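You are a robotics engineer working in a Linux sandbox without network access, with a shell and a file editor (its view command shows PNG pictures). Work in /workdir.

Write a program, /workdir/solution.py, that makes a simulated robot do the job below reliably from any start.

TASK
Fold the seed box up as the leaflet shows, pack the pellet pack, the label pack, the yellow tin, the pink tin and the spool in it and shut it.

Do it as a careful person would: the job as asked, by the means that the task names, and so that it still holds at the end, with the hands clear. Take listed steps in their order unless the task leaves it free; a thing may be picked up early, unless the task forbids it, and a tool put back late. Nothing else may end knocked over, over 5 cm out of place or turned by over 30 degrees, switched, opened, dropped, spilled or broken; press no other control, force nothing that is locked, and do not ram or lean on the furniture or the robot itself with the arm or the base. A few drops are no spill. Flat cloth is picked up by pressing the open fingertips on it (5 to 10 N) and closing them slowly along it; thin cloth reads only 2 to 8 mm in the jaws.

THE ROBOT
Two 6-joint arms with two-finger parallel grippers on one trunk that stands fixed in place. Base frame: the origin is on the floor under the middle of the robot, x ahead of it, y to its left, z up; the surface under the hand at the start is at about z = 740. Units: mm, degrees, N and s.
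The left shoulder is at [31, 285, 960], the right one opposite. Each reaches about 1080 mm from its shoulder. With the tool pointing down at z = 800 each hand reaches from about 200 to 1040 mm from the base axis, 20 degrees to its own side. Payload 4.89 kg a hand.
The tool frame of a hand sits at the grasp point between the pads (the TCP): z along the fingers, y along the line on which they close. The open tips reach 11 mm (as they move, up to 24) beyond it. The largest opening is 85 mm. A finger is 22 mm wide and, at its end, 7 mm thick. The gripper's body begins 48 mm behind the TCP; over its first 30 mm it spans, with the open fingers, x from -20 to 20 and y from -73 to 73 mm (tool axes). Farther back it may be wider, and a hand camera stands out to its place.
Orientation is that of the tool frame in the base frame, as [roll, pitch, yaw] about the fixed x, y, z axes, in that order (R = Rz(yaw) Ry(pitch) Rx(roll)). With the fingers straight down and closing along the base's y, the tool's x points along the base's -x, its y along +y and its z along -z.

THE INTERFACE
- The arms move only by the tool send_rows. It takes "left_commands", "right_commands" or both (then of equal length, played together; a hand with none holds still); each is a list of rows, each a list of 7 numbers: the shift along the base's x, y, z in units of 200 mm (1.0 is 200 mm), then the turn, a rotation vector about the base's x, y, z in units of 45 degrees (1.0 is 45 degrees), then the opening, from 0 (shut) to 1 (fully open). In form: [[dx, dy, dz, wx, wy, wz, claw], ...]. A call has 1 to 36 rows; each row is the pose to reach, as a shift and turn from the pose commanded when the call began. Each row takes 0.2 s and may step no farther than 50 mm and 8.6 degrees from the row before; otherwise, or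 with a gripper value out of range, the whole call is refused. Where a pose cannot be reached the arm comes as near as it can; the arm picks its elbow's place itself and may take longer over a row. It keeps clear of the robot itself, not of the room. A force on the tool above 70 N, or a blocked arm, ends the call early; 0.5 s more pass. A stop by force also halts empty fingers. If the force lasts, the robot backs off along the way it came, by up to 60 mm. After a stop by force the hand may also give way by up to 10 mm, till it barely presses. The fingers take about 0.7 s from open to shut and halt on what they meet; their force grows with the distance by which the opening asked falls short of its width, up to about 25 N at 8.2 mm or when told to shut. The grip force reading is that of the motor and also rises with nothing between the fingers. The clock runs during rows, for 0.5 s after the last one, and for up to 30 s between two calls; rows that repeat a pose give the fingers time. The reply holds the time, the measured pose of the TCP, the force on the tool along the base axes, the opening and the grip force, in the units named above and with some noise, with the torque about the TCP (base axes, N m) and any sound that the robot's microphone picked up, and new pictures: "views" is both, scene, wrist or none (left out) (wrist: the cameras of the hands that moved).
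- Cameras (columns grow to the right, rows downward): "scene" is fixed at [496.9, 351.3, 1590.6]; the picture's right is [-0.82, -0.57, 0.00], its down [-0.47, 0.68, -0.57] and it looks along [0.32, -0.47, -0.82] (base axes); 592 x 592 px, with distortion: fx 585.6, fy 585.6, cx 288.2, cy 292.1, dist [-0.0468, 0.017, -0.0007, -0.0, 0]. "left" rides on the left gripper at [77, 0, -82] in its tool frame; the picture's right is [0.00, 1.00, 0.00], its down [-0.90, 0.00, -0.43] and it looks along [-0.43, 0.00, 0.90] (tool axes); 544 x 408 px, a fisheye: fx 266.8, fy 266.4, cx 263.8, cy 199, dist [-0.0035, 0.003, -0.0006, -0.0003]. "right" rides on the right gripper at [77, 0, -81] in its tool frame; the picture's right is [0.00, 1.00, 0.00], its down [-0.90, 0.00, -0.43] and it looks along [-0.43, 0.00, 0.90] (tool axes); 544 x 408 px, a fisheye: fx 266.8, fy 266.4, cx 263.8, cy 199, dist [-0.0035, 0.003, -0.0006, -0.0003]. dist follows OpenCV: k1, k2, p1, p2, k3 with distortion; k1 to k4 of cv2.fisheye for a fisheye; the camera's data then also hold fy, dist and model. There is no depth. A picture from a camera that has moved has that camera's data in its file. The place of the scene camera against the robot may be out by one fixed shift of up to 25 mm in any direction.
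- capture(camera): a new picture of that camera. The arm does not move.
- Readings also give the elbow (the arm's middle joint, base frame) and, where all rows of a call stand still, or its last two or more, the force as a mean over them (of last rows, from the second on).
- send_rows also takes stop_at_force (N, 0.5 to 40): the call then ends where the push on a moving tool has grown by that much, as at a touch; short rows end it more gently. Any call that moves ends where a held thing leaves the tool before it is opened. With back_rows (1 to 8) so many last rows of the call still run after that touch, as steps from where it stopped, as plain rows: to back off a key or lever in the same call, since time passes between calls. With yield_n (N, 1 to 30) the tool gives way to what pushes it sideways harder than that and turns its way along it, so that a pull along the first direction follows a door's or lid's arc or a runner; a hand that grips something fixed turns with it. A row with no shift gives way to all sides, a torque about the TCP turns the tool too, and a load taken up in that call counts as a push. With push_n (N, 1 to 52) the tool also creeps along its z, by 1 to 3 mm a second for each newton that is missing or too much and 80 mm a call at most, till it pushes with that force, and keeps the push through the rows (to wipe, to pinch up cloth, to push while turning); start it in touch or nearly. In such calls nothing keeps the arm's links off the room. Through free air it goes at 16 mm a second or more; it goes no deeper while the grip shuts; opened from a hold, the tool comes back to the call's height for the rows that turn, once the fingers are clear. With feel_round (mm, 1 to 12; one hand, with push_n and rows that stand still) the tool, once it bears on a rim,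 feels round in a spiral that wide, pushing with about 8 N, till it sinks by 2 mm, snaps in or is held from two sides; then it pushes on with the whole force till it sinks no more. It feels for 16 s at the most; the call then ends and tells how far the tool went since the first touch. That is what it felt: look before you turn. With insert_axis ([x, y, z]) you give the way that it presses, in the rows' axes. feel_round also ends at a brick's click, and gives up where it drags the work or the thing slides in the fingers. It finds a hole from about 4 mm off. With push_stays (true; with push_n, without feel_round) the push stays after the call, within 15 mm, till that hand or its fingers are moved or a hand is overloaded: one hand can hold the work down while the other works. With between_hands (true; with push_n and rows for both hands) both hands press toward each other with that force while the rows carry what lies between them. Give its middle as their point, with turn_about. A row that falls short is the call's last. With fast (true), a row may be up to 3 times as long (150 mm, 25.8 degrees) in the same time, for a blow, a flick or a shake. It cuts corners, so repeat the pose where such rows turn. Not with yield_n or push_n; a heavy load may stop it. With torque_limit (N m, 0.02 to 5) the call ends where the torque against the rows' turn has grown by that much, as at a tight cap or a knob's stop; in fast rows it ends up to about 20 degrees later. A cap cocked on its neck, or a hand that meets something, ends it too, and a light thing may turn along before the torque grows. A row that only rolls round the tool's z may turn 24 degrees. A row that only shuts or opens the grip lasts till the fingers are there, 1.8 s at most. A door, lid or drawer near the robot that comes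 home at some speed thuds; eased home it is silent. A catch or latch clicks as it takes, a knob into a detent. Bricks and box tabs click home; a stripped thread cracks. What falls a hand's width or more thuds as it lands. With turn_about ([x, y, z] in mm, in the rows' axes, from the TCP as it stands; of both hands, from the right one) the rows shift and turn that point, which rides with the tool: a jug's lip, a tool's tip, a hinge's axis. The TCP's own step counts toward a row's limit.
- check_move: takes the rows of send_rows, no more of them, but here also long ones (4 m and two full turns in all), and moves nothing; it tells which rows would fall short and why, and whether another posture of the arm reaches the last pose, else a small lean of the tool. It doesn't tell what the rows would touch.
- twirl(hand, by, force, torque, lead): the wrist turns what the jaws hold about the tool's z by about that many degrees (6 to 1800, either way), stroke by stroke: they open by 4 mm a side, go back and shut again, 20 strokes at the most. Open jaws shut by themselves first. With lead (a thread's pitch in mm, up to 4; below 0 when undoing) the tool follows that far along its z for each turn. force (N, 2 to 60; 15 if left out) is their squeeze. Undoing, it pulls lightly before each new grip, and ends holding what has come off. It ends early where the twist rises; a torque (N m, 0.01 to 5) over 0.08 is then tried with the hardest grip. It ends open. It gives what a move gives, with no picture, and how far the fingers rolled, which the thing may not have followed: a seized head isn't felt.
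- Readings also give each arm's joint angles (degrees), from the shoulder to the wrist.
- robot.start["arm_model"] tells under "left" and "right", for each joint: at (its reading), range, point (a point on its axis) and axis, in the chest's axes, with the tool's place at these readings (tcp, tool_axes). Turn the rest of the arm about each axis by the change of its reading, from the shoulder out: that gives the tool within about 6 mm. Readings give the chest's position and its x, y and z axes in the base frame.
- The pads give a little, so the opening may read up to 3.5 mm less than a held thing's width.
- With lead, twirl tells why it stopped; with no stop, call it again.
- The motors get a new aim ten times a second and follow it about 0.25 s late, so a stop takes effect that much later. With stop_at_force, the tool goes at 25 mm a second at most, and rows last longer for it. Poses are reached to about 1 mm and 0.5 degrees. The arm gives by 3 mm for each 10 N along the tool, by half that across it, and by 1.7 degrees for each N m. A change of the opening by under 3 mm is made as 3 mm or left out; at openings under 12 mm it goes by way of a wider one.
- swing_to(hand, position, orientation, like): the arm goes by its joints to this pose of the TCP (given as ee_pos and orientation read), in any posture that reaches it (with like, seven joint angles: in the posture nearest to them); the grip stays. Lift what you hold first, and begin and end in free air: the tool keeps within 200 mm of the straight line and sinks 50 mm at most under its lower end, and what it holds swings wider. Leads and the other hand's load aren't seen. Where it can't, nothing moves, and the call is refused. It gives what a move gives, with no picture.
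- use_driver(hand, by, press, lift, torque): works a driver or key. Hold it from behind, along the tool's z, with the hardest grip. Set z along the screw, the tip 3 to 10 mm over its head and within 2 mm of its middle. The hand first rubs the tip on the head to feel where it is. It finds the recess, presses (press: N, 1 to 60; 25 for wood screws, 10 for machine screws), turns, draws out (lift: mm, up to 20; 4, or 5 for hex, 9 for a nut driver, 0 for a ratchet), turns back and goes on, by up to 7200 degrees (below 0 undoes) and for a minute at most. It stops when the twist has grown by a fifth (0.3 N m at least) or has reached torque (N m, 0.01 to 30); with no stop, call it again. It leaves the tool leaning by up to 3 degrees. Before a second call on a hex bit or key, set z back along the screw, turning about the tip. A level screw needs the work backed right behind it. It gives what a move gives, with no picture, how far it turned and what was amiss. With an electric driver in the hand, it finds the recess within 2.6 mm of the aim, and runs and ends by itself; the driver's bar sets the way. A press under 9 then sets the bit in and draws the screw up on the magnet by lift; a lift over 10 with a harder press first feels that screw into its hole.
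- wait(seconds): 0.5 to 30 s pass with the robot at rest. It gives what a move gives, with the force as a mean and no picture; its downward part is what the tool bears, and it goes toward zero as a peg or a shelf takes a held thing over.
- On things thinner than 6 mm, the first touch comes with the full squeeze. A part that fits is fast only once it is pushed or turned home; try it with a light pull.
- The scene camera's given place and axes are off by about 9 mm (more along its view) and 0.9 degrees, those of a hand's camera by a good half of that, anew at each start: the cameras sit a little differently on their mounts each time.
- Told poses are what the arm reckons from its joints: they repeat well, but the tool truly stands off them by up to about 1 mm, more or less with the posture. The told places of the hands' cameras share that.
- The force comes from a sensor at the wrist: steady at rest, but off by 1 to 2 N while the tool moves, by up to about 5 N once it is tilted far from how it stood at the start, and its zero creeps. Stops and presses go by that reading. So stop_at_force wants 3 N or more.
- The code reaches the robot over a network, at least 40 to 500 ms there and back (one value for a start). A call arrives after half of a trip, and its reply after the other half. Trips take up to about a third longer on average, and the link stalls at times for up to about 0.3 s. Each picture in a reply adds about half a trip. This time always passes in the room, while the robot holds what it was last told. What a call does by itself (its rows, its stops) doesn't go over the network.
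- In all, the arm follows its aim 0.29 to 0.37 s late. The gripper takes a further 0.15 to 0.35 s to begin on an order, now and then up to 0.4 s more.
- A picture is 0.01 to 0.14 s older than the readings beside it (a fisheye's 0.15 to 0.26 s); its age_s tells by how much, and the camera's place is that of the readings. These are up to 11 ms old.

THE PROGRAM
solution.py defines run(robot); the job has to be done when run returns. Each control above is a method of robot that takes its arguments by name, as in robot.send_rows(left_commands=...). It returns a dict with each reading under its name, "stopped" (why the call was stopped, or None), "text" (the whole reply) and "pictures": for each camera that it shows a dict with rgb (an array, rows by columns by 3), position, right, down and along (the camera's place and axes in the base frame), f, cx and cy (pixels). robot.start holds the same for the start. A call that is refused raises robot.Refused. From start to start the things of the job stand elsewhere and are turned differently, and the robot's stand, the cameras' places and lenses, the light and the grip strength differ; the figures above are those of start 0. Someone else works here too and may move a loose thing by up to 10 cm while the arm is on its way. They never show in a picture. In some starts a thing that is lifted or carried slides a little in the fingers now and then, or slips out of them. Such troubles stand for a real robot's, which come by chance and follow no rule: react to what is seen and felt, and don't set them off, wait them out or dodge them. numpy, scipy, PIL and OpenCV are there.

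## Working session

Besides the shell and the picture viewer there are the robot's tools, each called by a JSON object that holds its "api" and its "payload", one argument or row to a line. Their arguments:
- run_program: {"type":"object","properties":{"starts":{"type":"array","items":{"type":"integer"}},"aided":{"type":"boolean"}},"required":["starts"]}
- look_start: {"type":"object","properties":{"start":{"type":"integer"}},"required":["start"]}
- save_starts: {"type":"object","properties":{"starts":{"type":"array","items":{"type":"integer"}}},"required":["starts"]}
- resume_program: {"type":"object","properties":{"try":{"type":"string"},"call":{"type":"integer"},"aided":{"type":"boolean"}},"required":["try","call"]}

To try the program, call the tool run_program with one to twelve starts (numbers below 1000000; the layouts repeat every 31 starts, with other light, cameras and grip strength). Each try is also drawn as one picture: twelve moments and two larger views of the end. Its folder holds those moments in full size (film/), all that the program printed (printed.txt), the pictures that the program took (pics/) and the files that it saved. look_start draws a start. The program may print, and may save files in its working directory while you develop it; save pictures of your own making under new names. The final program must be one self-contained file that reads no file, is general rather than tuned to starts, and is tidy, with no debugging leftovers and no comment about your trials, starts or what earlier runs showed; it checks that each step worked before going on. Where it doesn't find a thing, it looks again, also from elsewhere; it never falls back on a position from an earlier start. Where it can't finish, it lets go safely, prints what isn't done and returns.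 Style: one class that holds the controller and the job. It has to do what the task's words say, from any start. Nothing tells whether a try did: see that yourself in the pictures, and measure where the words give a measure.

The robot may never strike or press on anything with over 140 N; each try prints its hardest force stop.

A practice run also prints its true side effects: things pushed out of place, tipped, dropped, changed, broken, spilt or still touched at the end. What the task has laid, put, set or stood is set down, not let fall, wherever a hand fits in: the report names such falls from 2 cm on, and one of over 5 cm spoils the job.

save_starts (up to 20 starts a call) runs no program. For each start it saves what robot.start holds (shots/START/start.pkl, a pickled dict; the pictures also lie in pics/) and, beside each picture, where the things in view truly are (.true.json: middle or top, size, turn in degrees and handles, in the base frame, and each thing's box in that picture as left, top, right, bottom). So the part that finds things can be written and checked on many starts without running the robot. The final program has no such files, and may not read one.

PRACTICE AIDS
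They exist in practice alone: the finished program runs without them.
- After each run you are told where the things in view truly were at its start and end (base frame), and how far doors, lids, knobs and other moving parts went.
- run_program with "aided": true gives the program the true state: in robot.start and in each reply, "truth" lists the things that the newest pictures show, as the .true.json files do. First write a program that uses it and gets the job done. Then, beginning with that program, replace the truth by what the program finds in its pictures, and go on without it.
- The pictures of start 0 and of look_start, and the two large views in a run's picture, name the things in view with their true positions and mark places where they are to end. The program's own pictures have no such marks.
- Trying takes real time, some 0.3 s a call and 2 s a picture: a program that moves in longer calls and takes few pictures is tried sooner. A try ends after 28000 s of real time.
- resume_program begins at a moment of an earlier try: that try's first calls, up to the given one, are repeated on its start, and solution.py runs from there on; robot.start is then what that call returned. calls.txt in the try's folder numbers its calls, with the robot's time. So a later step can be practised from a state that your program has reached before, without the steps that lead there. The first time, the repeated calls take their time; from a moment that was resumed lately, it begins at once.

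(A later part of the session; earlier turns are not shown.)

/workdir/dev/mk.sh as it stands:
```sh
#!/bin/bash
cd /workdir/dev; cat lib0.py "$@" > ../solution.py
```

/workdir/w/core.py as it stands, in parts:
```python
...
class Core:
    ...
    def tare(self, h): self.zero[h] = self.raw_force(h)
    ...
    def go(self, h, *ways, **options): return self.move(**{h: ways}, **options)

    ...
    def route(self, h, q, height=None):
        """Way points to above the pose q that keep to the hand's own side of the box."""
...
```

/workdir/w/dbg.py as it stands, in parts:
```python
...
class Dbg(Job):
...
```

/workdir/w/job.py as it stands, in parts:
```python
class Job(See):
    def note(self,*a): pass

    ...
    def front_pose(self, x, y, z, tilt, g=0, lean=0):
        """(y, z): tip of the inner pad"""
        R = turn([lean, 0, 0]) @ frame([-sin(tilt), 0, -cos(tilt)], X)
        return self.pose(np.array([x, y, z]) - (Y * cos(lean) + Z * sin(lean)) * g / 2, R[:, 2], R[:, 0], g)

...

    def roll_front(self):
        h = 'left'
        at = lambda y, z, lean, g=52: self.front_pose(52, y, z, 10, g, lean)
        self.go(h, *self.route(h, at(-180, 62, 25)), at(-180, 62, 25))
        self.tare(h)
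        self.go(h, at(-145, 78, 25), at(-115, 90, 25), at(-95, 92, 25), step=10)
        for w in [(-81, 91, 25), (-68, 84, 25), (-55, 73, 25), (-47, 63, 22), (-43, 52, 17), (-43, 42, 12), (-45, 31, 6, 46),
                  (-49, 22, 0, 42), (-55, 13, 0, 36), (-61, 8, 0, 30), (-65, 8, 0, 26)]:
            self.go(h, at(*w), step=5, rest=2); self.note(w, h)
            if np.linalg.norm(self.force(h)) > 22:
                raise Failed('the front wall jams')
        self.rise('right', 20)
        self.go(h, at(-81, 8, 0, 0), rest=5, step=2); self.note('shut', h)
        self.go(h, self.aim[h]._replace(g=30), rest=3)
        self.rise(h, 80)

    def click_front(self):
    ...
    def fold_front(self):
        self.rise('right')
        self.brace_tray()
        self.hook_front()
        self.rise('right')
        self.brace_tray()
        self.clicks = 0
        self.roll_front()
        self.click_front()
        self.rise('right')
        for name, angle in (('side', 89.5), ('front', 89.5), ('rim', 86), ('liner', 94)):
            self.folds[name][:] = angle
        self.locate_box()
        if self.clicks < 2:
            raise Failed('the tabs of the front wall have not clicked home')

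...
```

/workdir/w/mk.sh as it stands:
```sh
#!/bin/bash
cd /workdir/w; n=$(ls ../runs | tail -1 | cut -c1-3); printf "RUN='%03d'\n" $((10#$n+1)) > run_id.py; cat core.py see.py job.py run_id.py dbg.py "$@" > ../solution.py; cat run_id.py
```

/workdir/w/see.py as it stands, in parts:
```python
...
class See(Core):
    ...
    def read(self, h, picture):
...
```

View /workdir/v.png

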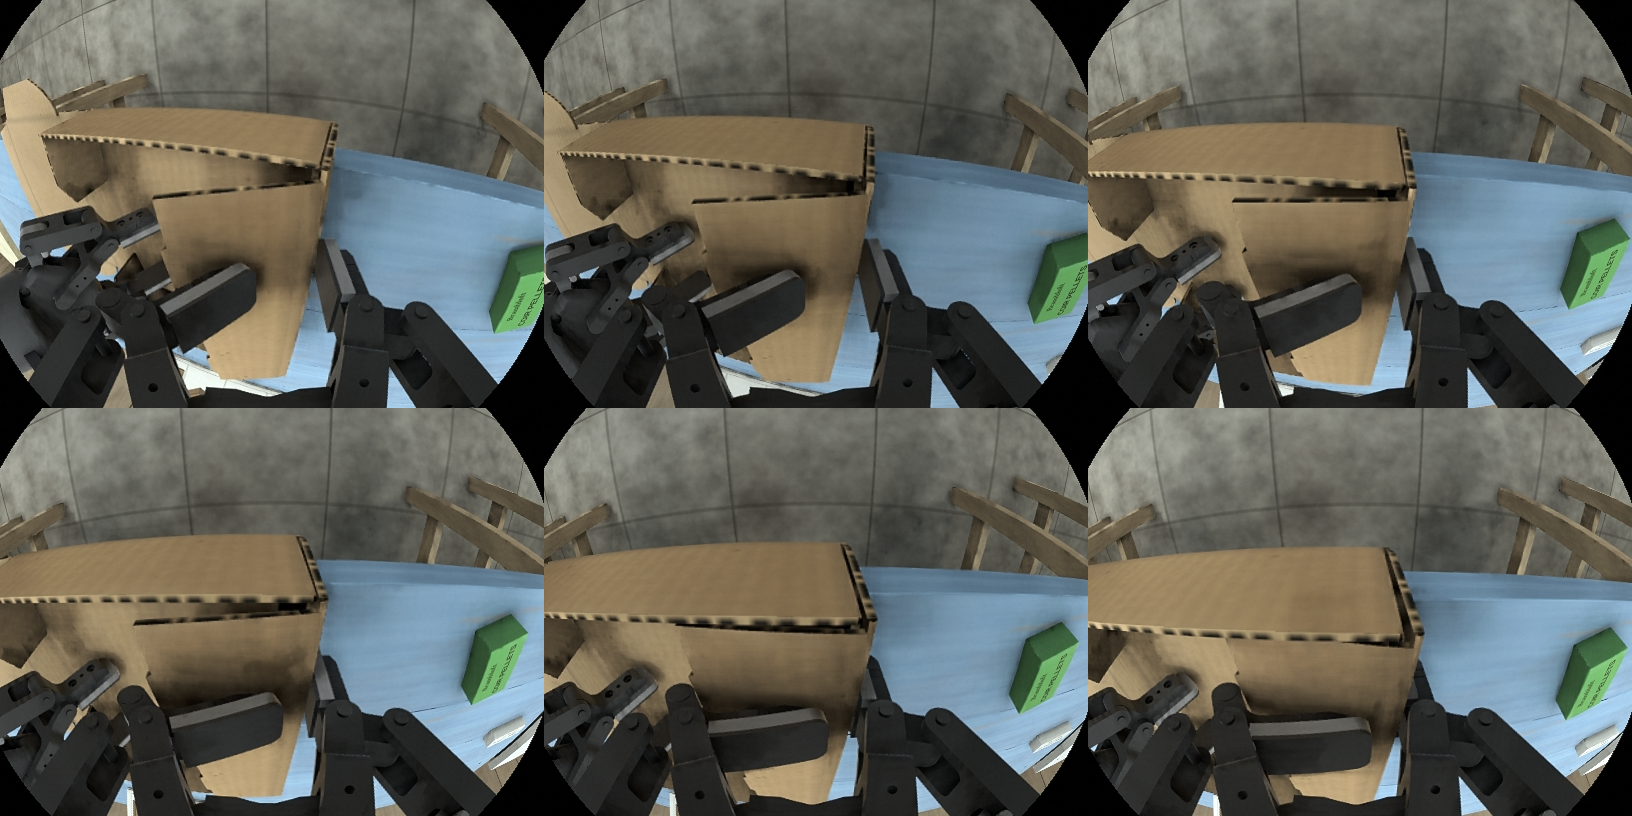

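```bash
cd /workdir/w && python - <<'E'
j=open('job.py').read()
j=j.replace("    def roll_front(self):",'''    def crease_front(self):
        """Roll the front wall over with the shut fingers, which brace each other, so that its creases stay bent."""
        h = 'left'
        at = lambda w: self.front_pose(40, *w, 10)
        over = [(-145, 76), (-115, 88), (-95, 91), (-81, 89), (-68, 83), (-56, 72), (-48, 60), (-44, 48)]
        down = [(-42, 37), (-44, 27), (-48, 18), (-53, 12)]
        self.go(h, *self.route(h, at((-170, 60))), at((-170, 60)))
        self.tare(h)
        self.go(h, *map(at, over), step=8, rest=1); self.note('over', h)
        for _ in range(3):
            self.go(h, *map(at, down), step=5, rest=5); self.note('down', h)
            self.go(h, *map(at, [*down[-2::-1], over[-1]]), step=8); self.note('up', h)
        self.go(h, *map(at, [(-50, 70), (-70, 95), (-75, 125)]), step=10)

    def roll_front(self):''')
open('job.py','w').write(j)
E
cat > t2.py <<'E'
def run(robot):
    s=Dbg(robot); s.peek='wrist'; h='left'
    s.crease_front(); s.go(h,s.aim[h],rest=8)
E
./mk.sh t2.py; grep -n "^12[12] " ../runs/041_start9/calls.txt; python dry.py $(awk '$1==122{print $2}' ../runs/041_start9/calls.txt)
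```

```text
RUN='042'
121:121 324.5 s send_rows
122:122 326.5 s send_rows
dry done 10 calls 32 s
```

{"api": "resume_program", "payload": {
  "try": "041_start9",
  "call": 122,
  "aided": true
}}

```text
start 9: the program ran to its end; ended at 359 s after 10 calls; force stops 0; side effects: seed box is still touched; picture: runs/042_start9/film.png
truly, at the start (base frame, mm): seed box middle [752.0, -245.0, 741.0], turned 173.0 degrees; pellet pack middle [655.0, 28.0, 752.0], turned -159.0 degrees; seed box inside top [752.0, -247.0, 743.0], turned 173.0 degrees; label pack middle [860.0, 242.0, 750.0], turned 96.0 degrees; yellow tin middle [898.0, 75.0, 751.0], turned -42.0 degrees; pink tin middle [952.0, -24.0, 751.0], turned 1.0 degrees; spool middle [638.0, 169.0, 753.0], turned 156.0 degrees; seed box right back ear middle [612.0, -340.0, 741.0], turned to 0.0 degrees (shut 90.0, open 0.0); seed box right side middle [626.0, -229.0, 741.0], turned to 0.0 degrees (shut 90.0, open 0.0); seed box right lid wing middle [608.0, -451.0, 741.0], turned to 0.0 degrees (shut 90.0, open 0.0); seed box back wall middle [738.0, -356.0, 741.0], turned to -0.0 degrees (shut 90.0, open 0.0); seed box right front ear middle [640.0, -117.0, 741.0], turned to -0.0 degrees (shut 90.0, open 0.0); seed box lid middle [724.0, -462.0, 741.0], turned to 0.0 degrees (shut 90.0, open 0.0); seed box front wall middle [766.0, -134.0, 741.0], turned to -0.0 degrees (shut 90.0, open 0.0); seed box lid flap middle [712.0, -564.0, 741.0], turned to 0.0 degrees (shut 90.0, open 0.0); seed box wall top middle [770.0, -105.0, 741.0], turned to -0.0 degrees (shut 90.0, open 0.0)
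truly, at the end (base frame, mm): seed box middle [666.0, -233.0, 741.0], turned 179.0 degrees; pellet pack middle [655.0, 28.0, 752.0], turned -159.0 degrees; seed box inside top [666.0, -235.0, 743.0], turned 179.0 degrees; label pack middle [860.0, 242.0, 750.0], turned 96.0 degrees; yellow tin middle [898.0, 75.0, 751.0], turned -42.0 degrees; pink tin middle [952.0, -24.0, 751.0], turned 1.0 degrees; spool middle [638.0, 169.0, 753.0], turned 156.0 degrees; seed box back wall middle [663.0, -345.0, 742.0], turned to 0.1 degrees (shut 90.0, open 0.0); seed box left back ear middle [738.0, -318.0, 768.0], turned to 89.6 degrees (shut 90.0, open 0.0); seed box right back ear middle [590.0, -314.0, 768.0], turned to 90.6 degrees (shut 90.0, open 0.0); seed box inner wall middle [668.0, -136.0, 804.0], turned to 33.3 degrees (shut 90.0, open 0.0); seed box left side middle [768.0, -235.0, 767.0], turned to 87.8 degrees (shut 90.0, open 0.0); seed box right side middle [563.0, -231.0, 767.0], turned to 87.7 degrees (shut 90.0, open 0.0); seed box wall top middle [668.0, -116.0, 785.0], turned to 55.1 degrees (shut 90.0, open 0.0); seed box right front ear middle [594.0, -147.0, 768.0], turned to 88.1 degrees (shut 90.0, open 0.0); seed box front wall middle [668.0, -130.0, 762.0], turned to 51.6 degrees (shut 90.0, open 0.0)
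truly, parts that move: seed box right back ear turns from 90 (shut) to 0 (open) degrees: 0 at the start, -48.3 to 168.8 on the way, 90.6 at the end; seed box right side turns from 90 (shut) to 0 (open) degrees: 0 at the start, 0 to 152 on the way, 87.7 at the end; seed box right lid wing turns from 90 (shut) to 0 (open) degrees: 0 at the start, 0 to 0 on the way, 0 at the end; seed box back wall turns from 90 (shut) to 0 (open) degrees: -0 at the start, -0 to 0.2 on the way, 0.1 at the end; seed box right front ear turns from 90 (shut) to 0 (open) degrees: -0 at the start, -48.3 to 164.8 on the way, 88.1 at the end; seed box lid turns from 90 (shut) to 0 (open) degrees: 0 at the start, -0.3 to 0 on the way, -0.3 at the end; seed box front wall turns from 90 (shut) to 0 (open) degrees: -0 at the start, -0 to 90.5 on the way, 51.6 at the end; seed box lid flap turns from 90 (shut) to 0 (open) degrees: 0 at the start, 0 to 0 on the way, 0 at the end
state loaded
```

```bash
cd /workdir/w/log; cut -c1-130 042_9.txt
```

```text
   look 123 FW=39 LBE=90 LS=88 RBE=91 RFE=90 RS=88 WT=1 ('box', [665.0, -233.0, 741.0], 179.0, 0)
   look 124 FW=90 IW=40 LBE=90 LS=88 RBE=91 RFE=90 RS=88 WT=64 ('box', [665.0, -233.0, 741.0], 179.0, 0)
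#124 over t=335 | L [ 40.4 -43.6  50.3] e[0.4 0.4 2.3] F[ -3.1  19.6 -13.7] g0.0
   look 125 FW=90 IW=57 LBE=90 LS=90 RBE=91 RFE=90 RS=90 WT=98 ('box', [665.0, -233.0, 741.0], 179.0, 0)
#125 down t=339 | L [ 40.4 -51.6  14.8] e[0.4 1.4 2.8] F[ -1.9  23.9 -13.9] g0.0
   look 126 FW=78 IW=38 LBE=90 LS=89 RBE=91 RFE=89 RS=89 WT=76 ('box', [665.0, -233.0, 741.0], 179.0, 0)
#126 up t=341 | L [ 40.3 -43.8  48.8] e[0.3 0.2 0.8] F[ -1.7  20.2 -17.1] g0.0
   look 127 FW=89 IW=58 LBE=90 LS=90 RBE=91 RFE=90 RS=90 WT=97 ('box', [665.0, -233.0, 741.0], 179.0, 0)
#127 down t=345 | L [ 40.5 -52.1  14.9] e[0.4 0.9 2.9] F[ -1.5  23.5 -14.6] g0.0
   look 128 FW=77 IW=40 LBE=90 LS=89 RBE=91 RFE=89 RS=89 WT=74 ('box', [665.0, -233.0, 741.0], 179.0, 0)
#128 up t=347 | L [ 40.5 -44.3  49. ] e[ 0.5 -0.3  1. ] F[ -3.   20.2 -17.8] g0.0
   look 129 FW=89 IW=62 LBE=90 LS=90 RBE=91 RFE=90 RS=90 WT=96 ('box', [665.0, -233.0, 741.0], 179.0, 0)
#129 down t=351 | L [ 40.6 -52.6  13.5] e[0.6 0.4 1.5] F[ -2.   23.6 -16.8] g0.0
   look 130 FW=77 IW=42 LBE=90 LS=89 RBE=91 RFE=89 RS=89 WT=72 ('box', [666.0, -233.0, 741.0], 179.0, 0)
#130 up t=354 | L [ 40.7 -43.9  49.1] e[0.7 0.1 1.1] F[ -2.2  20.2 -17.8] g0.0
   look 131 FW=52 IW=33 LBE=90 LS=88 RBE=91 RFE=88 RS=88 WT=55 ('box', [666.0, -233.0, 741.0], 179.0, 0)
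   look 132 FW=52 IW=33 LBE=90 LS=88 RBE=91 RFE=88 RS=88 WT=55 ('box', [666.0, -233.0, 741.0], 179.0, 0)
```

```bash
cd /workdir/w && python - <<'E'
j=open('job.py').read()
j=j.replace("at((-170, 60))), at((-170, 60)))","at((-195, 55))), at((-195, 55)), step=30)")
j=j.replace("self.go(h, *map(at, [(-50, 70), (-70, 95), (-75, 125)]), step=10)","self.go(h, *map(at, [(-50, 70), (-70, 95), (-90, 115)]), step=10)")
a=j.index("        self.go(h, *self.route(h, at(-180, 62, 25))"); b=j.index("            self.go(h, at(*w), step=5")
j=j[:a]+'''        self.go(h, at(-92, 112, 25), at(-90, 92, 25), rest=2)
        self.tare(h)
        for w in [(-70, 71, 25), (-56, 60, 25), (-46, 51, 20), (-43, 41, 15), (-45, 31, 8, 47), (-50, 22, 0, 42), (-57, 14, 0, 35),
                  (-63, 9, 0, 29), (-66, 8, 0, 25)]:
'''+j[b:]
j=j.replace("""        self.clicks = 0
        self.roll_front()""","""        self.crease_front()
        self.clicks = 0
        self.roll_front()""")
open('job.py','w').write(j)
E
cat > t2.py <<'E'
def run(robot):
    s=Dbg(robot); s.peek='wrist'; h='left'
    s.crease_front(); s.roll_front(); s.peek='wrist'; s.click_front()
E
./mk.sh t2.py; python dry.py 326.5
```

```text
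RUN='043'
dry done 26 calls 60 s
```

{"api": "resume_program", "payload": {
  "try": "041_start9",
  "call": 122,
  "aided": true
}}

```text
start 9: the program ran to its end; ended at 407 s after 32 calls; force stops 0; side effects: none; picture: runs/043_start9/film.png
truly, at the start (base frame, mm): seed box middle [752.0, -245.0, 741.0], turned 173.0 degrees; pellet pack middle [655.0, 28.0, 752.0], turned -159.0 degrees; seed box inside top [752.0, -247.0, 743.0], turned 173.0 degrees; label pack middle [860.0, 242.0, 750.0], turned 96.0 degrees; yellow tin middle [898.0, 75.0, 751.0], turned -42.0 degrees; pink tin middle [952.0, -24.0, 751.0], turned 1.0 degrees; spool middle [638.0, 169.0, 753.0], turned 156.0 degrees; seed box right back ear middle [612.0, -340.0, 741.0], turned to 0.0 degrees (shut 90.0, open 0.0); seed box right side middle [626.0, -229.0, 741.0], turned to 0.0 degrees (shut 90.0, open 0.0); seed box right lid wing middle [608.0, -451.0, 741.0], turned to 0.0 degrees (shut 90.0, open 0.0); seed box back wall middle [738.0, -356.0, 741.0], turned to -0.0 degrees (shut 90.0, open 0.0); seed box right front ear middle [640.0, -117.0, 741.0], turned to -0.0 degrees (shut 90.0, open 0.0); seed box lid middle [724.0, -462.0, 741.0], turned to 0.0 degrees (shut 90.0, open 0.0); seed box front wall middle [766.0, -134.0, 741.0], turned to -0.0 degrees (shut 90.0, open 0.0); seed box lid flap middle [712.0, -564.0, 741.0], turned to 0.0 degrees (shut 90.0, open 0.0); seed box wall top middle [770.0, -105.0, 741.0], turned to -0.0 degrees (shut 90.0, open 0.0)
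truly, at the end (base frame, mm): seed box middle [665.0, -209.0, 742.0], turned 177.0 degrees; pellet pack middle [655.0, 28.0, 752.0], turned -159.0 degrees; seed box inside top [665.0, -211.0, 743.0], turned 177.0 degrees; label pack middle [860.0, 242.0, 750.0], turned 96.0 degrees; yellow tin middle [898.0, 75.0, 751.0], turned -42.0 degrees; pink tin middle [952.0, -24.0, 751.0], turned 1.0 degrees; spool middle [638.0, 169.0, 753.0], turned 156.0 degrees; seed box back wall middle [658.0, -321.0, 742.0], turned to -0.0 degrees (shut 90.0, open 0.0); seed box left back ear middle [734.0, -297.0, 768.0], turned to 89.5 degrees (shut 90.0, open 0.0); seed box right back ear middle [586.0, -287.0, 768.0], turned to 90.5 degrees (shut 90.0, open 0.0); seed box left side middle [768.0, -215.0, 767.0], turned to 87.8 degrees (shut 90.0, open 0.0); seed box inner wall middle [672.0, -102.0, 800.0], turned to 35.0 degrees (shut 90.0, open 0.0); seed box right front ear middle [597.0, -122.0, 768.0], turned to 90.7 degrees (shut 90.0, open 0.0); seed box right side middle [563.0, -203.0, 767.0], turned to 87.7 degrees (shut 90.0, open 0.0); seed box wall top middle [673.0, -84.0, 778.0], turned to 56.1 degrees (shut 90.0, open 0.0); seed box front wall middle [672.0, -103.0, 758.0], turned to 41.0 degrees (shut 90.0, open 0.0)
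truly, parts that move: seed box right back ear turns from 90 (shut) to 0 (open) degrees: 0 at the start, 0 to 90.7 on the way, 90.5 at the end; seed box right side turns from 90 (shut) to 0 (open) degrees: 0 at the start, 0 to 90.2 on the way, 87.7 at the end; seed box right lid wing turns from 90 (shut) to 0 (open) degrees: 0 at the start, 0 to 0 on the way, 0 at the end; seed box back wall turns from 90 (shut) to 0 (open) degrees: -0 at the start, -1.7 to 0.2 on the way, -0 at the end; seed box right front ear turns from 90 (shut) to 0 (open) degrees: -0 at the start, -0 to 94.9 on the way, 90.7 at the end; seed box lid turns from 90 (shut) to 0 (open) degrees: 0 at the start, 0 to 0 on the way, 0 at the end; seed box front wall turns from 90 (shut) to 0 (open) degrees: -0 at the start, -0 to 90.6 on the way, 41 at the end; seed box lid flap turns from 90 (shut) to 0 (open) degrees: 0 at the start, 0 to 0 on the way, 0 at the end
state loaded
```

```bash
cd /workdir/w/log; cut -c1-110 043_9.txt
```

```text
   look 123 FW=48 IW=1 LBE=90 LS=88 RBE=91 RFE=91 RS=88 WT=1 ('box', [665.0, -231.0, 741.0], 179.0, 0)
   look 124 FW=91 IW=12 LBE=90 LS=89 RBE=91 RFE=92 RS=89 WT=86 ('box', [665.0, -231.0, 741.0], 179.0, 0)
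#124 over t=335 | L [ 40.2 -44.1  51. ] e[ 0.2 -0.   3. ] F[ 0.3 -1.3  4.4] g0.0
   look 125 FW=90 IW=53 LBE=90 LS=90 RBE=91 RFE=90 RS=90 WT=98 ('box', [665.0, -231.0, 741.0], 179.0, 0)
#125 down t=339 | L [ 40.3 -51.   15.1] e[0.2 1.9 3.1] F[-0.4  3.7  3.8] g0.0
   look 126 FW=79 IW=35 LBE=90 LS=89 RBE=91 RFE=89 RS=89 WT=77 ('box', [665.0, -231.0, 741.0], 179.0, 0)
#126 up t=341 | L [ 40.5 -44.   49. ] e[ 0.5 -0.   1. ] F[ 0.  -0.1  0.7] g0.0
   look 127 FW=89 IW=56 LBE=90 LS=90 RBE=91 RFE=90 RS=90 WT=97 ('box', [665.0, -231.0, 741.0], 179.0, 0)
#127 down t=345 | L [ 40.4 -52.   14.1] e[0.3 1.  2.1] F[0.8 3.2 2.6] g0.0
   look 128 FW=78 IW=38 LBE=90 LS=89 RBE=91 RFE=89 RS=89 WT=75 ('box', [665.0, -231.0, 741.0], 179.0, 0)
#128 up t=348 | L [ 40.7 -44.2  49.2] e[ 0.6 -0.2  1.3] F[0.7 0.3 0.9] g0.0
   look 129 FW=89 IW=59 LBE=90 LS=90 RBE=91 RFE=90 RS=90 WT=95 ('box', [665.0, -231.0, 741.0], 179.0, 0)
#129 down t=352 | L [ 40.2 -52.3  13. ] e[0.1 0.7 1. ] F[1.  3.1 2.2] g0.0
   look 130 FW=77 IW=40 LBE=90 LS=89 RBE=91 RFE=89 RS=89 WT=74 ('box', [665.0, -231.0, 741.0], 179.0, 0)
#130 up t=354 | L [ 41.2 -44.   49.1] e[ 1.1 -0.   1.2] F[ 0.6 -0.2  0.8] g0.0
   look 131 FW=52 IW=32 LBE=90 LS=88 RBE=91 RFE=88 RS=88 WT=55 ('box', [665.0, -231.0, 741.0], 179.0, 0)
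   look 132 FW=52 IW=32 LBE=90 LS=88 RBE=91 RFE=88 RS=88 WT=55 ('box', [665.0, -231.0, 741.0], 179.0, 0)
   look 133 FW=50 IW=32 LBE=90 LS=88 RBE=91 RFE=88 RS=88 WT=57 ('box', [665.0, -231.0, 741.0], 179.0, 0)
#133 (-70, 71, 25) t=362 | L [ 52.9 -94.2  61.8] e[ 0.9 -0.6  1.7] F[-0.1 -1.4  1.4] g52.3
   look 134 FW=77 IW=28 LBE=90 LS=88 RBE=91 RFE=91 RS=88 WT=69 ('box', [665.0, -231.0, 741.0], 179.0, 0)
#134 (-56, 60, 25) t=364 | L [ 52.7 -80.3  52.3] e[ 0.6 -0.4  2.7] F[-2.2 -2.2  5. ] g55.2
   look 135 FW=90 IW=31 LBE=90 LS=88 RBE=91 RFE=91 RS=88 WT=67 ('box', [665.0, -231.0, 741.0], 179.0, 0)
#135 (-46, 51, 20) t=367 | L [ 52.1 -70.9  45.6] e[-0.1 -0.3  3. ] F[-1.3 -1.6  4. ] g54.7
   look 136 FW=91 IW=38 LBE=90 LS=88 RBE=91 RFE=92 RS=88 WT=73 ('box', [665.0, -231.0, 741.0], 179.0, 0)
#136 (-43, 41, 15) t=368 | L [ 52.4 -69.5  39.4] e[ 0.4 -1.2  4.4] F[-1.4 -4.7  6.6] g55.7
   look 137 FW=90 IW=44 LBE=90 LS=89 RBE=91 RFE=92 RS=89 WT=83 ('box', [665.0, -232.0, 741.0], 179.0, 0)
#137 (-45, 31, 8, 47) t=371 | L [ 51.9 -67.9  32. ] e[-0.2  0.4  3.7] F[-0.9 -2.4  6.8] g51.1
   look 138 FW=88 IW=46 LBE=90 LS=90 RBE=91 RFE=90 RS=90 WT=94 ('box', [665.0, -232.0, 741.0], 179.0, 0)
#138 (-50, 22, 0, 42) t=373 | L [ 52.3 -70.5  26.7] e[0.3 0.5 4.3] F[-0.3 -0.4  7. ] g44.9
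   look 139 FW=89 IW=56 LBE=90 LS=90 RBE=91 RFE=90 RS=90 WT=96 ('box', [665.0, -232.0, 741.0], 179.0, 0)
#139 (-57, 14, 0, 35) t=375 | L [ 52.  -72.3  20.4] e[0.  2.1 5.9] F[-1.7  4.1  9.4] g39.1
   look 140 FW=89 IW=63 LBE=90 LS=90 RBE=91 RFE=90 RS=90 WT=96 ('box', [665.0, -232.0, 741.0], 179.0, 0)
#140 (-63, 9, 0, 29) t=378 | L [ 51.9 -74.2  16.6] e[-0.1  2.9  7. ] F[-2.   6.6 11.1] g35.5
   look 141 FW=89 IW=63 LBE=90 LS=90 RBE=91 RFE=90 RS=90 WT=96 ('box', [665.0, -232.0, 741.0], 179.0, 0)
#141 (-66, 8, 0, 25) t=379 | L [ 51.9 -74.2  16.6] e[-0.2  3.9  7.8] F[-3.   8.4 11.1] g35.5
   look 142 FW=88 IW=55 LBE=90 LFE=90 LS=90 RBE=91 RS=90 WT=95 ('box', [664.0, -223.0, 741.0], 178.0, 0)
#142 >>  stopped in row 2 (right hand): the held thing left the tool; the comma
#142 stop t=381 | L [ 52.4 -75.4  17.1] e[0. 0. 0.] F[0.3 1.4 2.4] g35.3 | R [-9.9 30.3 20.1] e[0. 0. 0.] F[ 0
   look 143 BW=-1 FW=88 IW=54 LBE=90 LFE=90 LS=90 RBE=91 RS=90 WT=96 ('box', [664.0, -222.0, 742.0], 178.0, 1)
   look 144 BW=-2 FW=89 IW=55 LBE=90 LFE=90 LS=90 RBE=91 RS=90 WT=96 ('box', [665.0, -221.0, 745.0], 178.0, 2)
#144 shut t=384 | L [ 51.7 -78.9  16.9] e[-0.4  2.1  7.7] F[ 2.9  5.3 15.1] g35.3
   look 145 FW=88 IW=50 LBE=90 LFE=90 LS=90 RBE=90 RS=90 WT=95 ('box', [665.0, -217.0, 742.0], 178.0, 0)
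   look 146 FW=52 IW=35 LBE=90 LS=88 RBE=90 RFE=89 RS=88 WT=56 ('box', [665.0, -209.0, 742.0], 177.0, 0)
#146 >>  stopped in row 3 (left hand): the held thing left the tool; the comman
#146 stop t=392 | L [ 51.1 -79.   72.3] e[0. 0. 0.] F[ 0.5 -0.2 -0.3] g35.3 | R [-10.8  30.5  19.6] e[0. 0. 0.
   look 147 FW=50 IW=35 LBE=90 LS=88 RBE=90 RFE=89 RS=88 WT=56 ('box', [665.0, -209.0, 742.0], 177.0, 0)
   look 148 FW=49 IW=35 LBE=90 LS=88 RBE=90 RFE=89 RS=88 WT=56 ('box', [665.0, -209.0, 742.0], 177.0, 0)
   look 149 FW=49 IW=35 LBE=90 LS=88 RBE=90 RFE=89 RS=88 WT=56 ('box', [665.0, -209.0, 742.0], 177.0, 0)
   look 150 FW=41 IW=40 LBE=90 LS=88 RBE=90 RFE=89 RS=88 WT=67 ('box', [665.0, -209.0, 742.0], 177.0, 0)
   look 151 FW=35 IW=46 LBE=90 LS=88 RBE=90 RFE=89 RS=88 WT=76 ('box', [665.0, -209.0, 742.0], 177.0, 0)
   look 152 FW=34 IW=48 LBE=90 LS=90 RBE=90 RFE=92 RS=90 WT=78 ('box', [665.0, -209.0, 742.0], 177.0, 0)
   look 153 FW=34 IW=48 LBE=90 LS=90 RBE=90 RFE=95 RS=90 WT=78 ('box', [665.0, -209.0, 741.0], 177.0, 0)
#153 rim t=406 | L [ 30.1 -82.   19. ] e[ 0.1  0.8 13.3] F[ 3.9 -1.8 24.4] g0.0
   look 154 FW=41 IW=35 LBE=90 LS=88 RBE=90 RFE=91 RS=88 WT=56 ('box', [665.0, -209.0, 742.0], 177.0, 0)
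```

```bash
cd /workdir/w; ls; wc -l core.py see.py job.py dbg.py; cat core.py
```

```text
core.py
core_old.py
dbg.py
dbg_old.py
dry.py
job.py
job_old.py
log
mk.sh
off.py
run_id.py
see.py
st
stats.py
t.py
t1.py
t2.py
tt.py
  179 core.py
  331 see.py
  528 job.py
   83 dbg.py
 1121 total
import re
import numpy as np
from collections import namedtuple
from scipy.spatial.transform import Rotation

Pose = namedtuple('Pose', 'p R g')      # TCP, tool axes, opening in mm
HANDS = ('left', 'right')
ARM_FOOT = {'left': np.array([60., 420., 0.]), 'right': np.array([60., -420., 0.])}
X, Y, Z = np.eye(3)
CARD = 3.0
MIDDLE = 73 * Y                         # of the flat blank, in the box's axes
WRIST, REACH = 266, 865                 # fingertips to wrist; the wrist's greatest distance from the arm's foot
JUT = 72                                # from the table's edge to the middle of the tray while it is folded
FOLD_AT, PACK_AT = -230, -140           # the tray's y while its walls are folded, and after that
DRAG_TILT = {'left': 25, 'right': 10}
OVERSHOOT = 1.12                        # the blank lags behind the fingertips that drag it
DRAG_POINTS = [np.array([k * x, y, 0.]) for x, y in ((0, -168), (60, -168), (0, -112), (60, -112), (127, -50), (127, 50), (70, 0),
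                                                    (60, 112), (118, 235), (60, 220), (0, 220), (60, 270), (0, 270)) for k in (-1, 1)]
TILT, GRIP_HEIGHT = 20, 9               # the lean of the hand and the height of its tips as it picks a thing up
Panel = namedtuple('Panel', 'name out hinge length lift_at fold_at overfold least')
NEAR_SIDE = Panel('side', X, 101.5, 51.2, 45, 45, 158, 85)
FAR_SIDE = Panel('side', -X, 101.5, 51.2, -25, 25, 160, 85)
NEAR_WING = Panel('wing', X, 97, 43, 275, 275, 168, 90)
FAR_WING = Panel('wing', -X, 97, 43, 202, 275, 168, 90)
FLAP = Panel('flap', Y, 301, 42, -10, -10, 153, 80)


class Failed(Exception):
    pass


class Slipped(Exception):
    pass


def sin(a): return np.sin(np.radians(a))
def cos(a): return np.cos(np.radians(a))
def azimuth(v): return np.degrees(np.arctan2(v[1], v[0]))
def wrap(a): return (a + 180) % 360 - 180
def unit(v): return np.asarray(v, float) / np.linalg.norm(v)
def turn(v): return Rotation.from_rotvec(np.asarray(v, float), degrees=True).as_matrix()
def turn_of(R): return Rotation.from_matrix(R).as_rotvec(degrees=True)


def frame(z, x):
    z = unit(z)
    x = unit(np.asarray(x, float) - z * (z @ x))
    return np.c_[x, np.cross(z, x), z]


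def overreach(g):
    return np.interp(g, [0, 20, 30, 40, 50, 60, 70, 78, 85], [24.1, 24, 23.4, 22.4, 21, 19, 16.3, 13.6, 10.9])


def tip_of(q): return q.p + q.R[:, 2] * overreach(q.g)
def shifted(q, d): return q._replace(p=q.p + np.asarray(d, float))


class Core:
    def __init__(self, robot):
        self.robot, self.reply = robot, robot.start
        self.aim = {h: self.measured(h) for h in HANDS}
        self.zero = {h: np.zeros(3) for h in HANDS}
        self.origin, self.axes = np.array([700, -230, 740.]), turn(180 * Z)
        self.headroom, self.carrying, self.clicks = 130, False, 0

    def measured(self, h):
        r = self.reply
        R = Rotation.from_euler('xyz', r[h + '_orientation'], degrees=True).as_matrix()
        return Pose(np.array(r[h + '_ee_pos'], float), R, float(np.clip(r[h + '_gripper_width'], 0, 85)))

    def raw_force(self, h):
        return np.array(self.reply.get(h + '_mean force') or self.reply[h + '_ft_force'], float)

    def tare(self, h): self.zero[h] = self.raw_force(h)
    def force(self, h): return self.axes.T @ (self.raw_force(h) - self.zero[h])
    def world(self, p): return self.origin + self.axes @ np.asarray(p, float)
    def local(self, p): return self.axes.T @ (np.asarray(p, float) - self.origin)
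    def tip(self, h): return self.local(tip_of(self.measured(h)))

    def pose(self, tip, z=-Z, x=X, g=0):
        R = self.axes @ frame(z, x)
        return Pose(self.world(tip) - R[:, 2] * overreach(g), R, g)

    def square_pose(self, tip, z=-Z, x=X):
        """A pose in the axes that the box would have if it were turned square to the table's edge."""
        axes = turn(180 * Z)
        R = axes @ frame(z, x)
        return Pose(self.world(MIDDLE) + axes @ (tip - MIDDLE) - R[:, 2] * overreach(0), R, 0)

    def rows_between(self, h, a, b, step, swing):
        def split(q):
            axis = np.cross(-Z, q.R[:, 2])
            n = np.linalg.norm(axis)
            lean = axis / (n + 1e-9) * np.degrees(np.arctan2(n, -q.R[2, 2]))
            home = 180 + azimuth(q.p - ARM_FOOT[h])
            return np.r_[lean, home + wrap(azimuth(turn(-lean) @ q.R[:, 0]) - home)]
        w = turn_of(b.R @ a.R.T)
        if np.linalg.norm(w) < 60:
            angle, at = np.linalg.norm(w), lambda t: turn(w * t) @ a.R
        else:
            u, v = split(a), split(b)
            angle = np.linalg.norm((v - u)[:3]) + abs((v - u)[3])
            def at(t):
                m = u + (v - u) * t
                return turn(m[:3]) @ frame(-Z, [cos(m[3]), sin(m[3]), 0])
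        n = int(np.ceil(max(np.linalg.norm(b.p - a.p) / step, angle / swing, 1)))
        return [Pose(a.p + (b.p - a.p) * t, at(t), b.g) for t in np.arange(1, n + 1) / n]

    def move(self, step=42, swing=8, rest=0, views=None, left=(), right=(), **options):
        rows = {}
        for h, ways in (('left', left), ('right', right)):
            if len(ways):
                ends = [self.aim[h], *ways]
                rows[h] = [q for a, b in zip(ends, ways) for q in self.rows_between(h, a, b, step, swing)]
        n = max(map(len, rows.values())) + rest
        for r in rows.values():
            r += [r[-1]] * (n - len(r))
        done = 0
        while done < n:
            args, end = dict(options), min(done + 36, n)
            for h, r in rows.items():
                a = self.aim[h]
                args[h + '_commands'] = [np.r_[(q.p - a.p) / 200, turn_of(q.R @ a.R.T) / 45, q.g / 85].tolist()
                                         for q in r[done:end]]
            if views and end == n:
                args['views'] = views
            self.reply = self.robot.send_rows(**args)
            self.sent(rows)
            self.clicks += self.reply['text'].count('click')
            stop = self.reply['stopped'] or ('out of reach' if 'short by' in self.reply['text'] else '')
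            idle = {h: [self.aim[h]] for h in HANDS if h not in rows}
            for h, r in rows.items():
                self.aim[h] = r[end - 1]
            if stop:
                self.aim = {h: self.measured(h)._replace(g=self.aim[h].g) for h in HANDS}
            if 'left the tool' in stop:
                self.note('stop')
                if self.carrying:
                    raise Slipped
                ways = {h: r[done + int(re.search(r'row (\d+)', stop)[1]) - 1:] for h, r in rows.items()}
                return self.move(step=step, swing=swing, views=views, **ways, **idle, **options)
            if stop:
                if 'stop_at_force' in options and stop != 'out of reach':
                    return True
                raise Failed('the arm was stopped: ' + stop)
            done = end
        return False

    def sent(self, rows): pass

    def go(self, h, *ways, **options): return self.move(**{h: ways}, **options)

    def nudge(self, h, d, **options):
        return self.go(h, shifted(self.aim[h], self.axes @ np.asarray(d, float)), **options)

    def press(self, h, want, tolerance=2.5, mask=(1, 1, 1)):
        for _ in range(5):
            miss = (np.asarray(want) - self.force(h)) * mask
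            if np.linalg.norm(miss) < tolerance:
                return
            self.nudge(h, -miss * [.38, .38, .48], step=4, rest=2)

    def rise(self, h, height=None):
        now = self.measured(h)._replace(g=self.aim[h].g)
        self.go(h, shifted(now, 2 * Z), shifted(now, max(2, (height or self.headroom) - self.tip(h)[2]) * Z))

    def route(self, h, q, height=None):
        """Way points to above the pose q that keep to the hand's own side of the box."""
        ends = [shifted(e, Z * max(0, (height or self.headroom) - self.local(tip_of(e))[2])) for e in (self.aim[h], q)]
        a, b = (self.local(tip_of(e)) for e in ends)
        if abs(a[0] - b[0]) < 60:
            return ends
        lane = max(a[1], b[1], 150) if h == 'right' else min(a[1], b[1], -170)
        return [ends[0], *(shifted(e, self.axes @ Y * (lane - p[1])) for e, p in zip(ends, (a, b))), ends[1]]

    def park(self, h):
        self.rise(h)
        self.go(h, self.square_pose([40, -290 if h == 'left' else 320, self.headroom + 30], x=.1 * X - self.aim[h].R[:, 0]))
```

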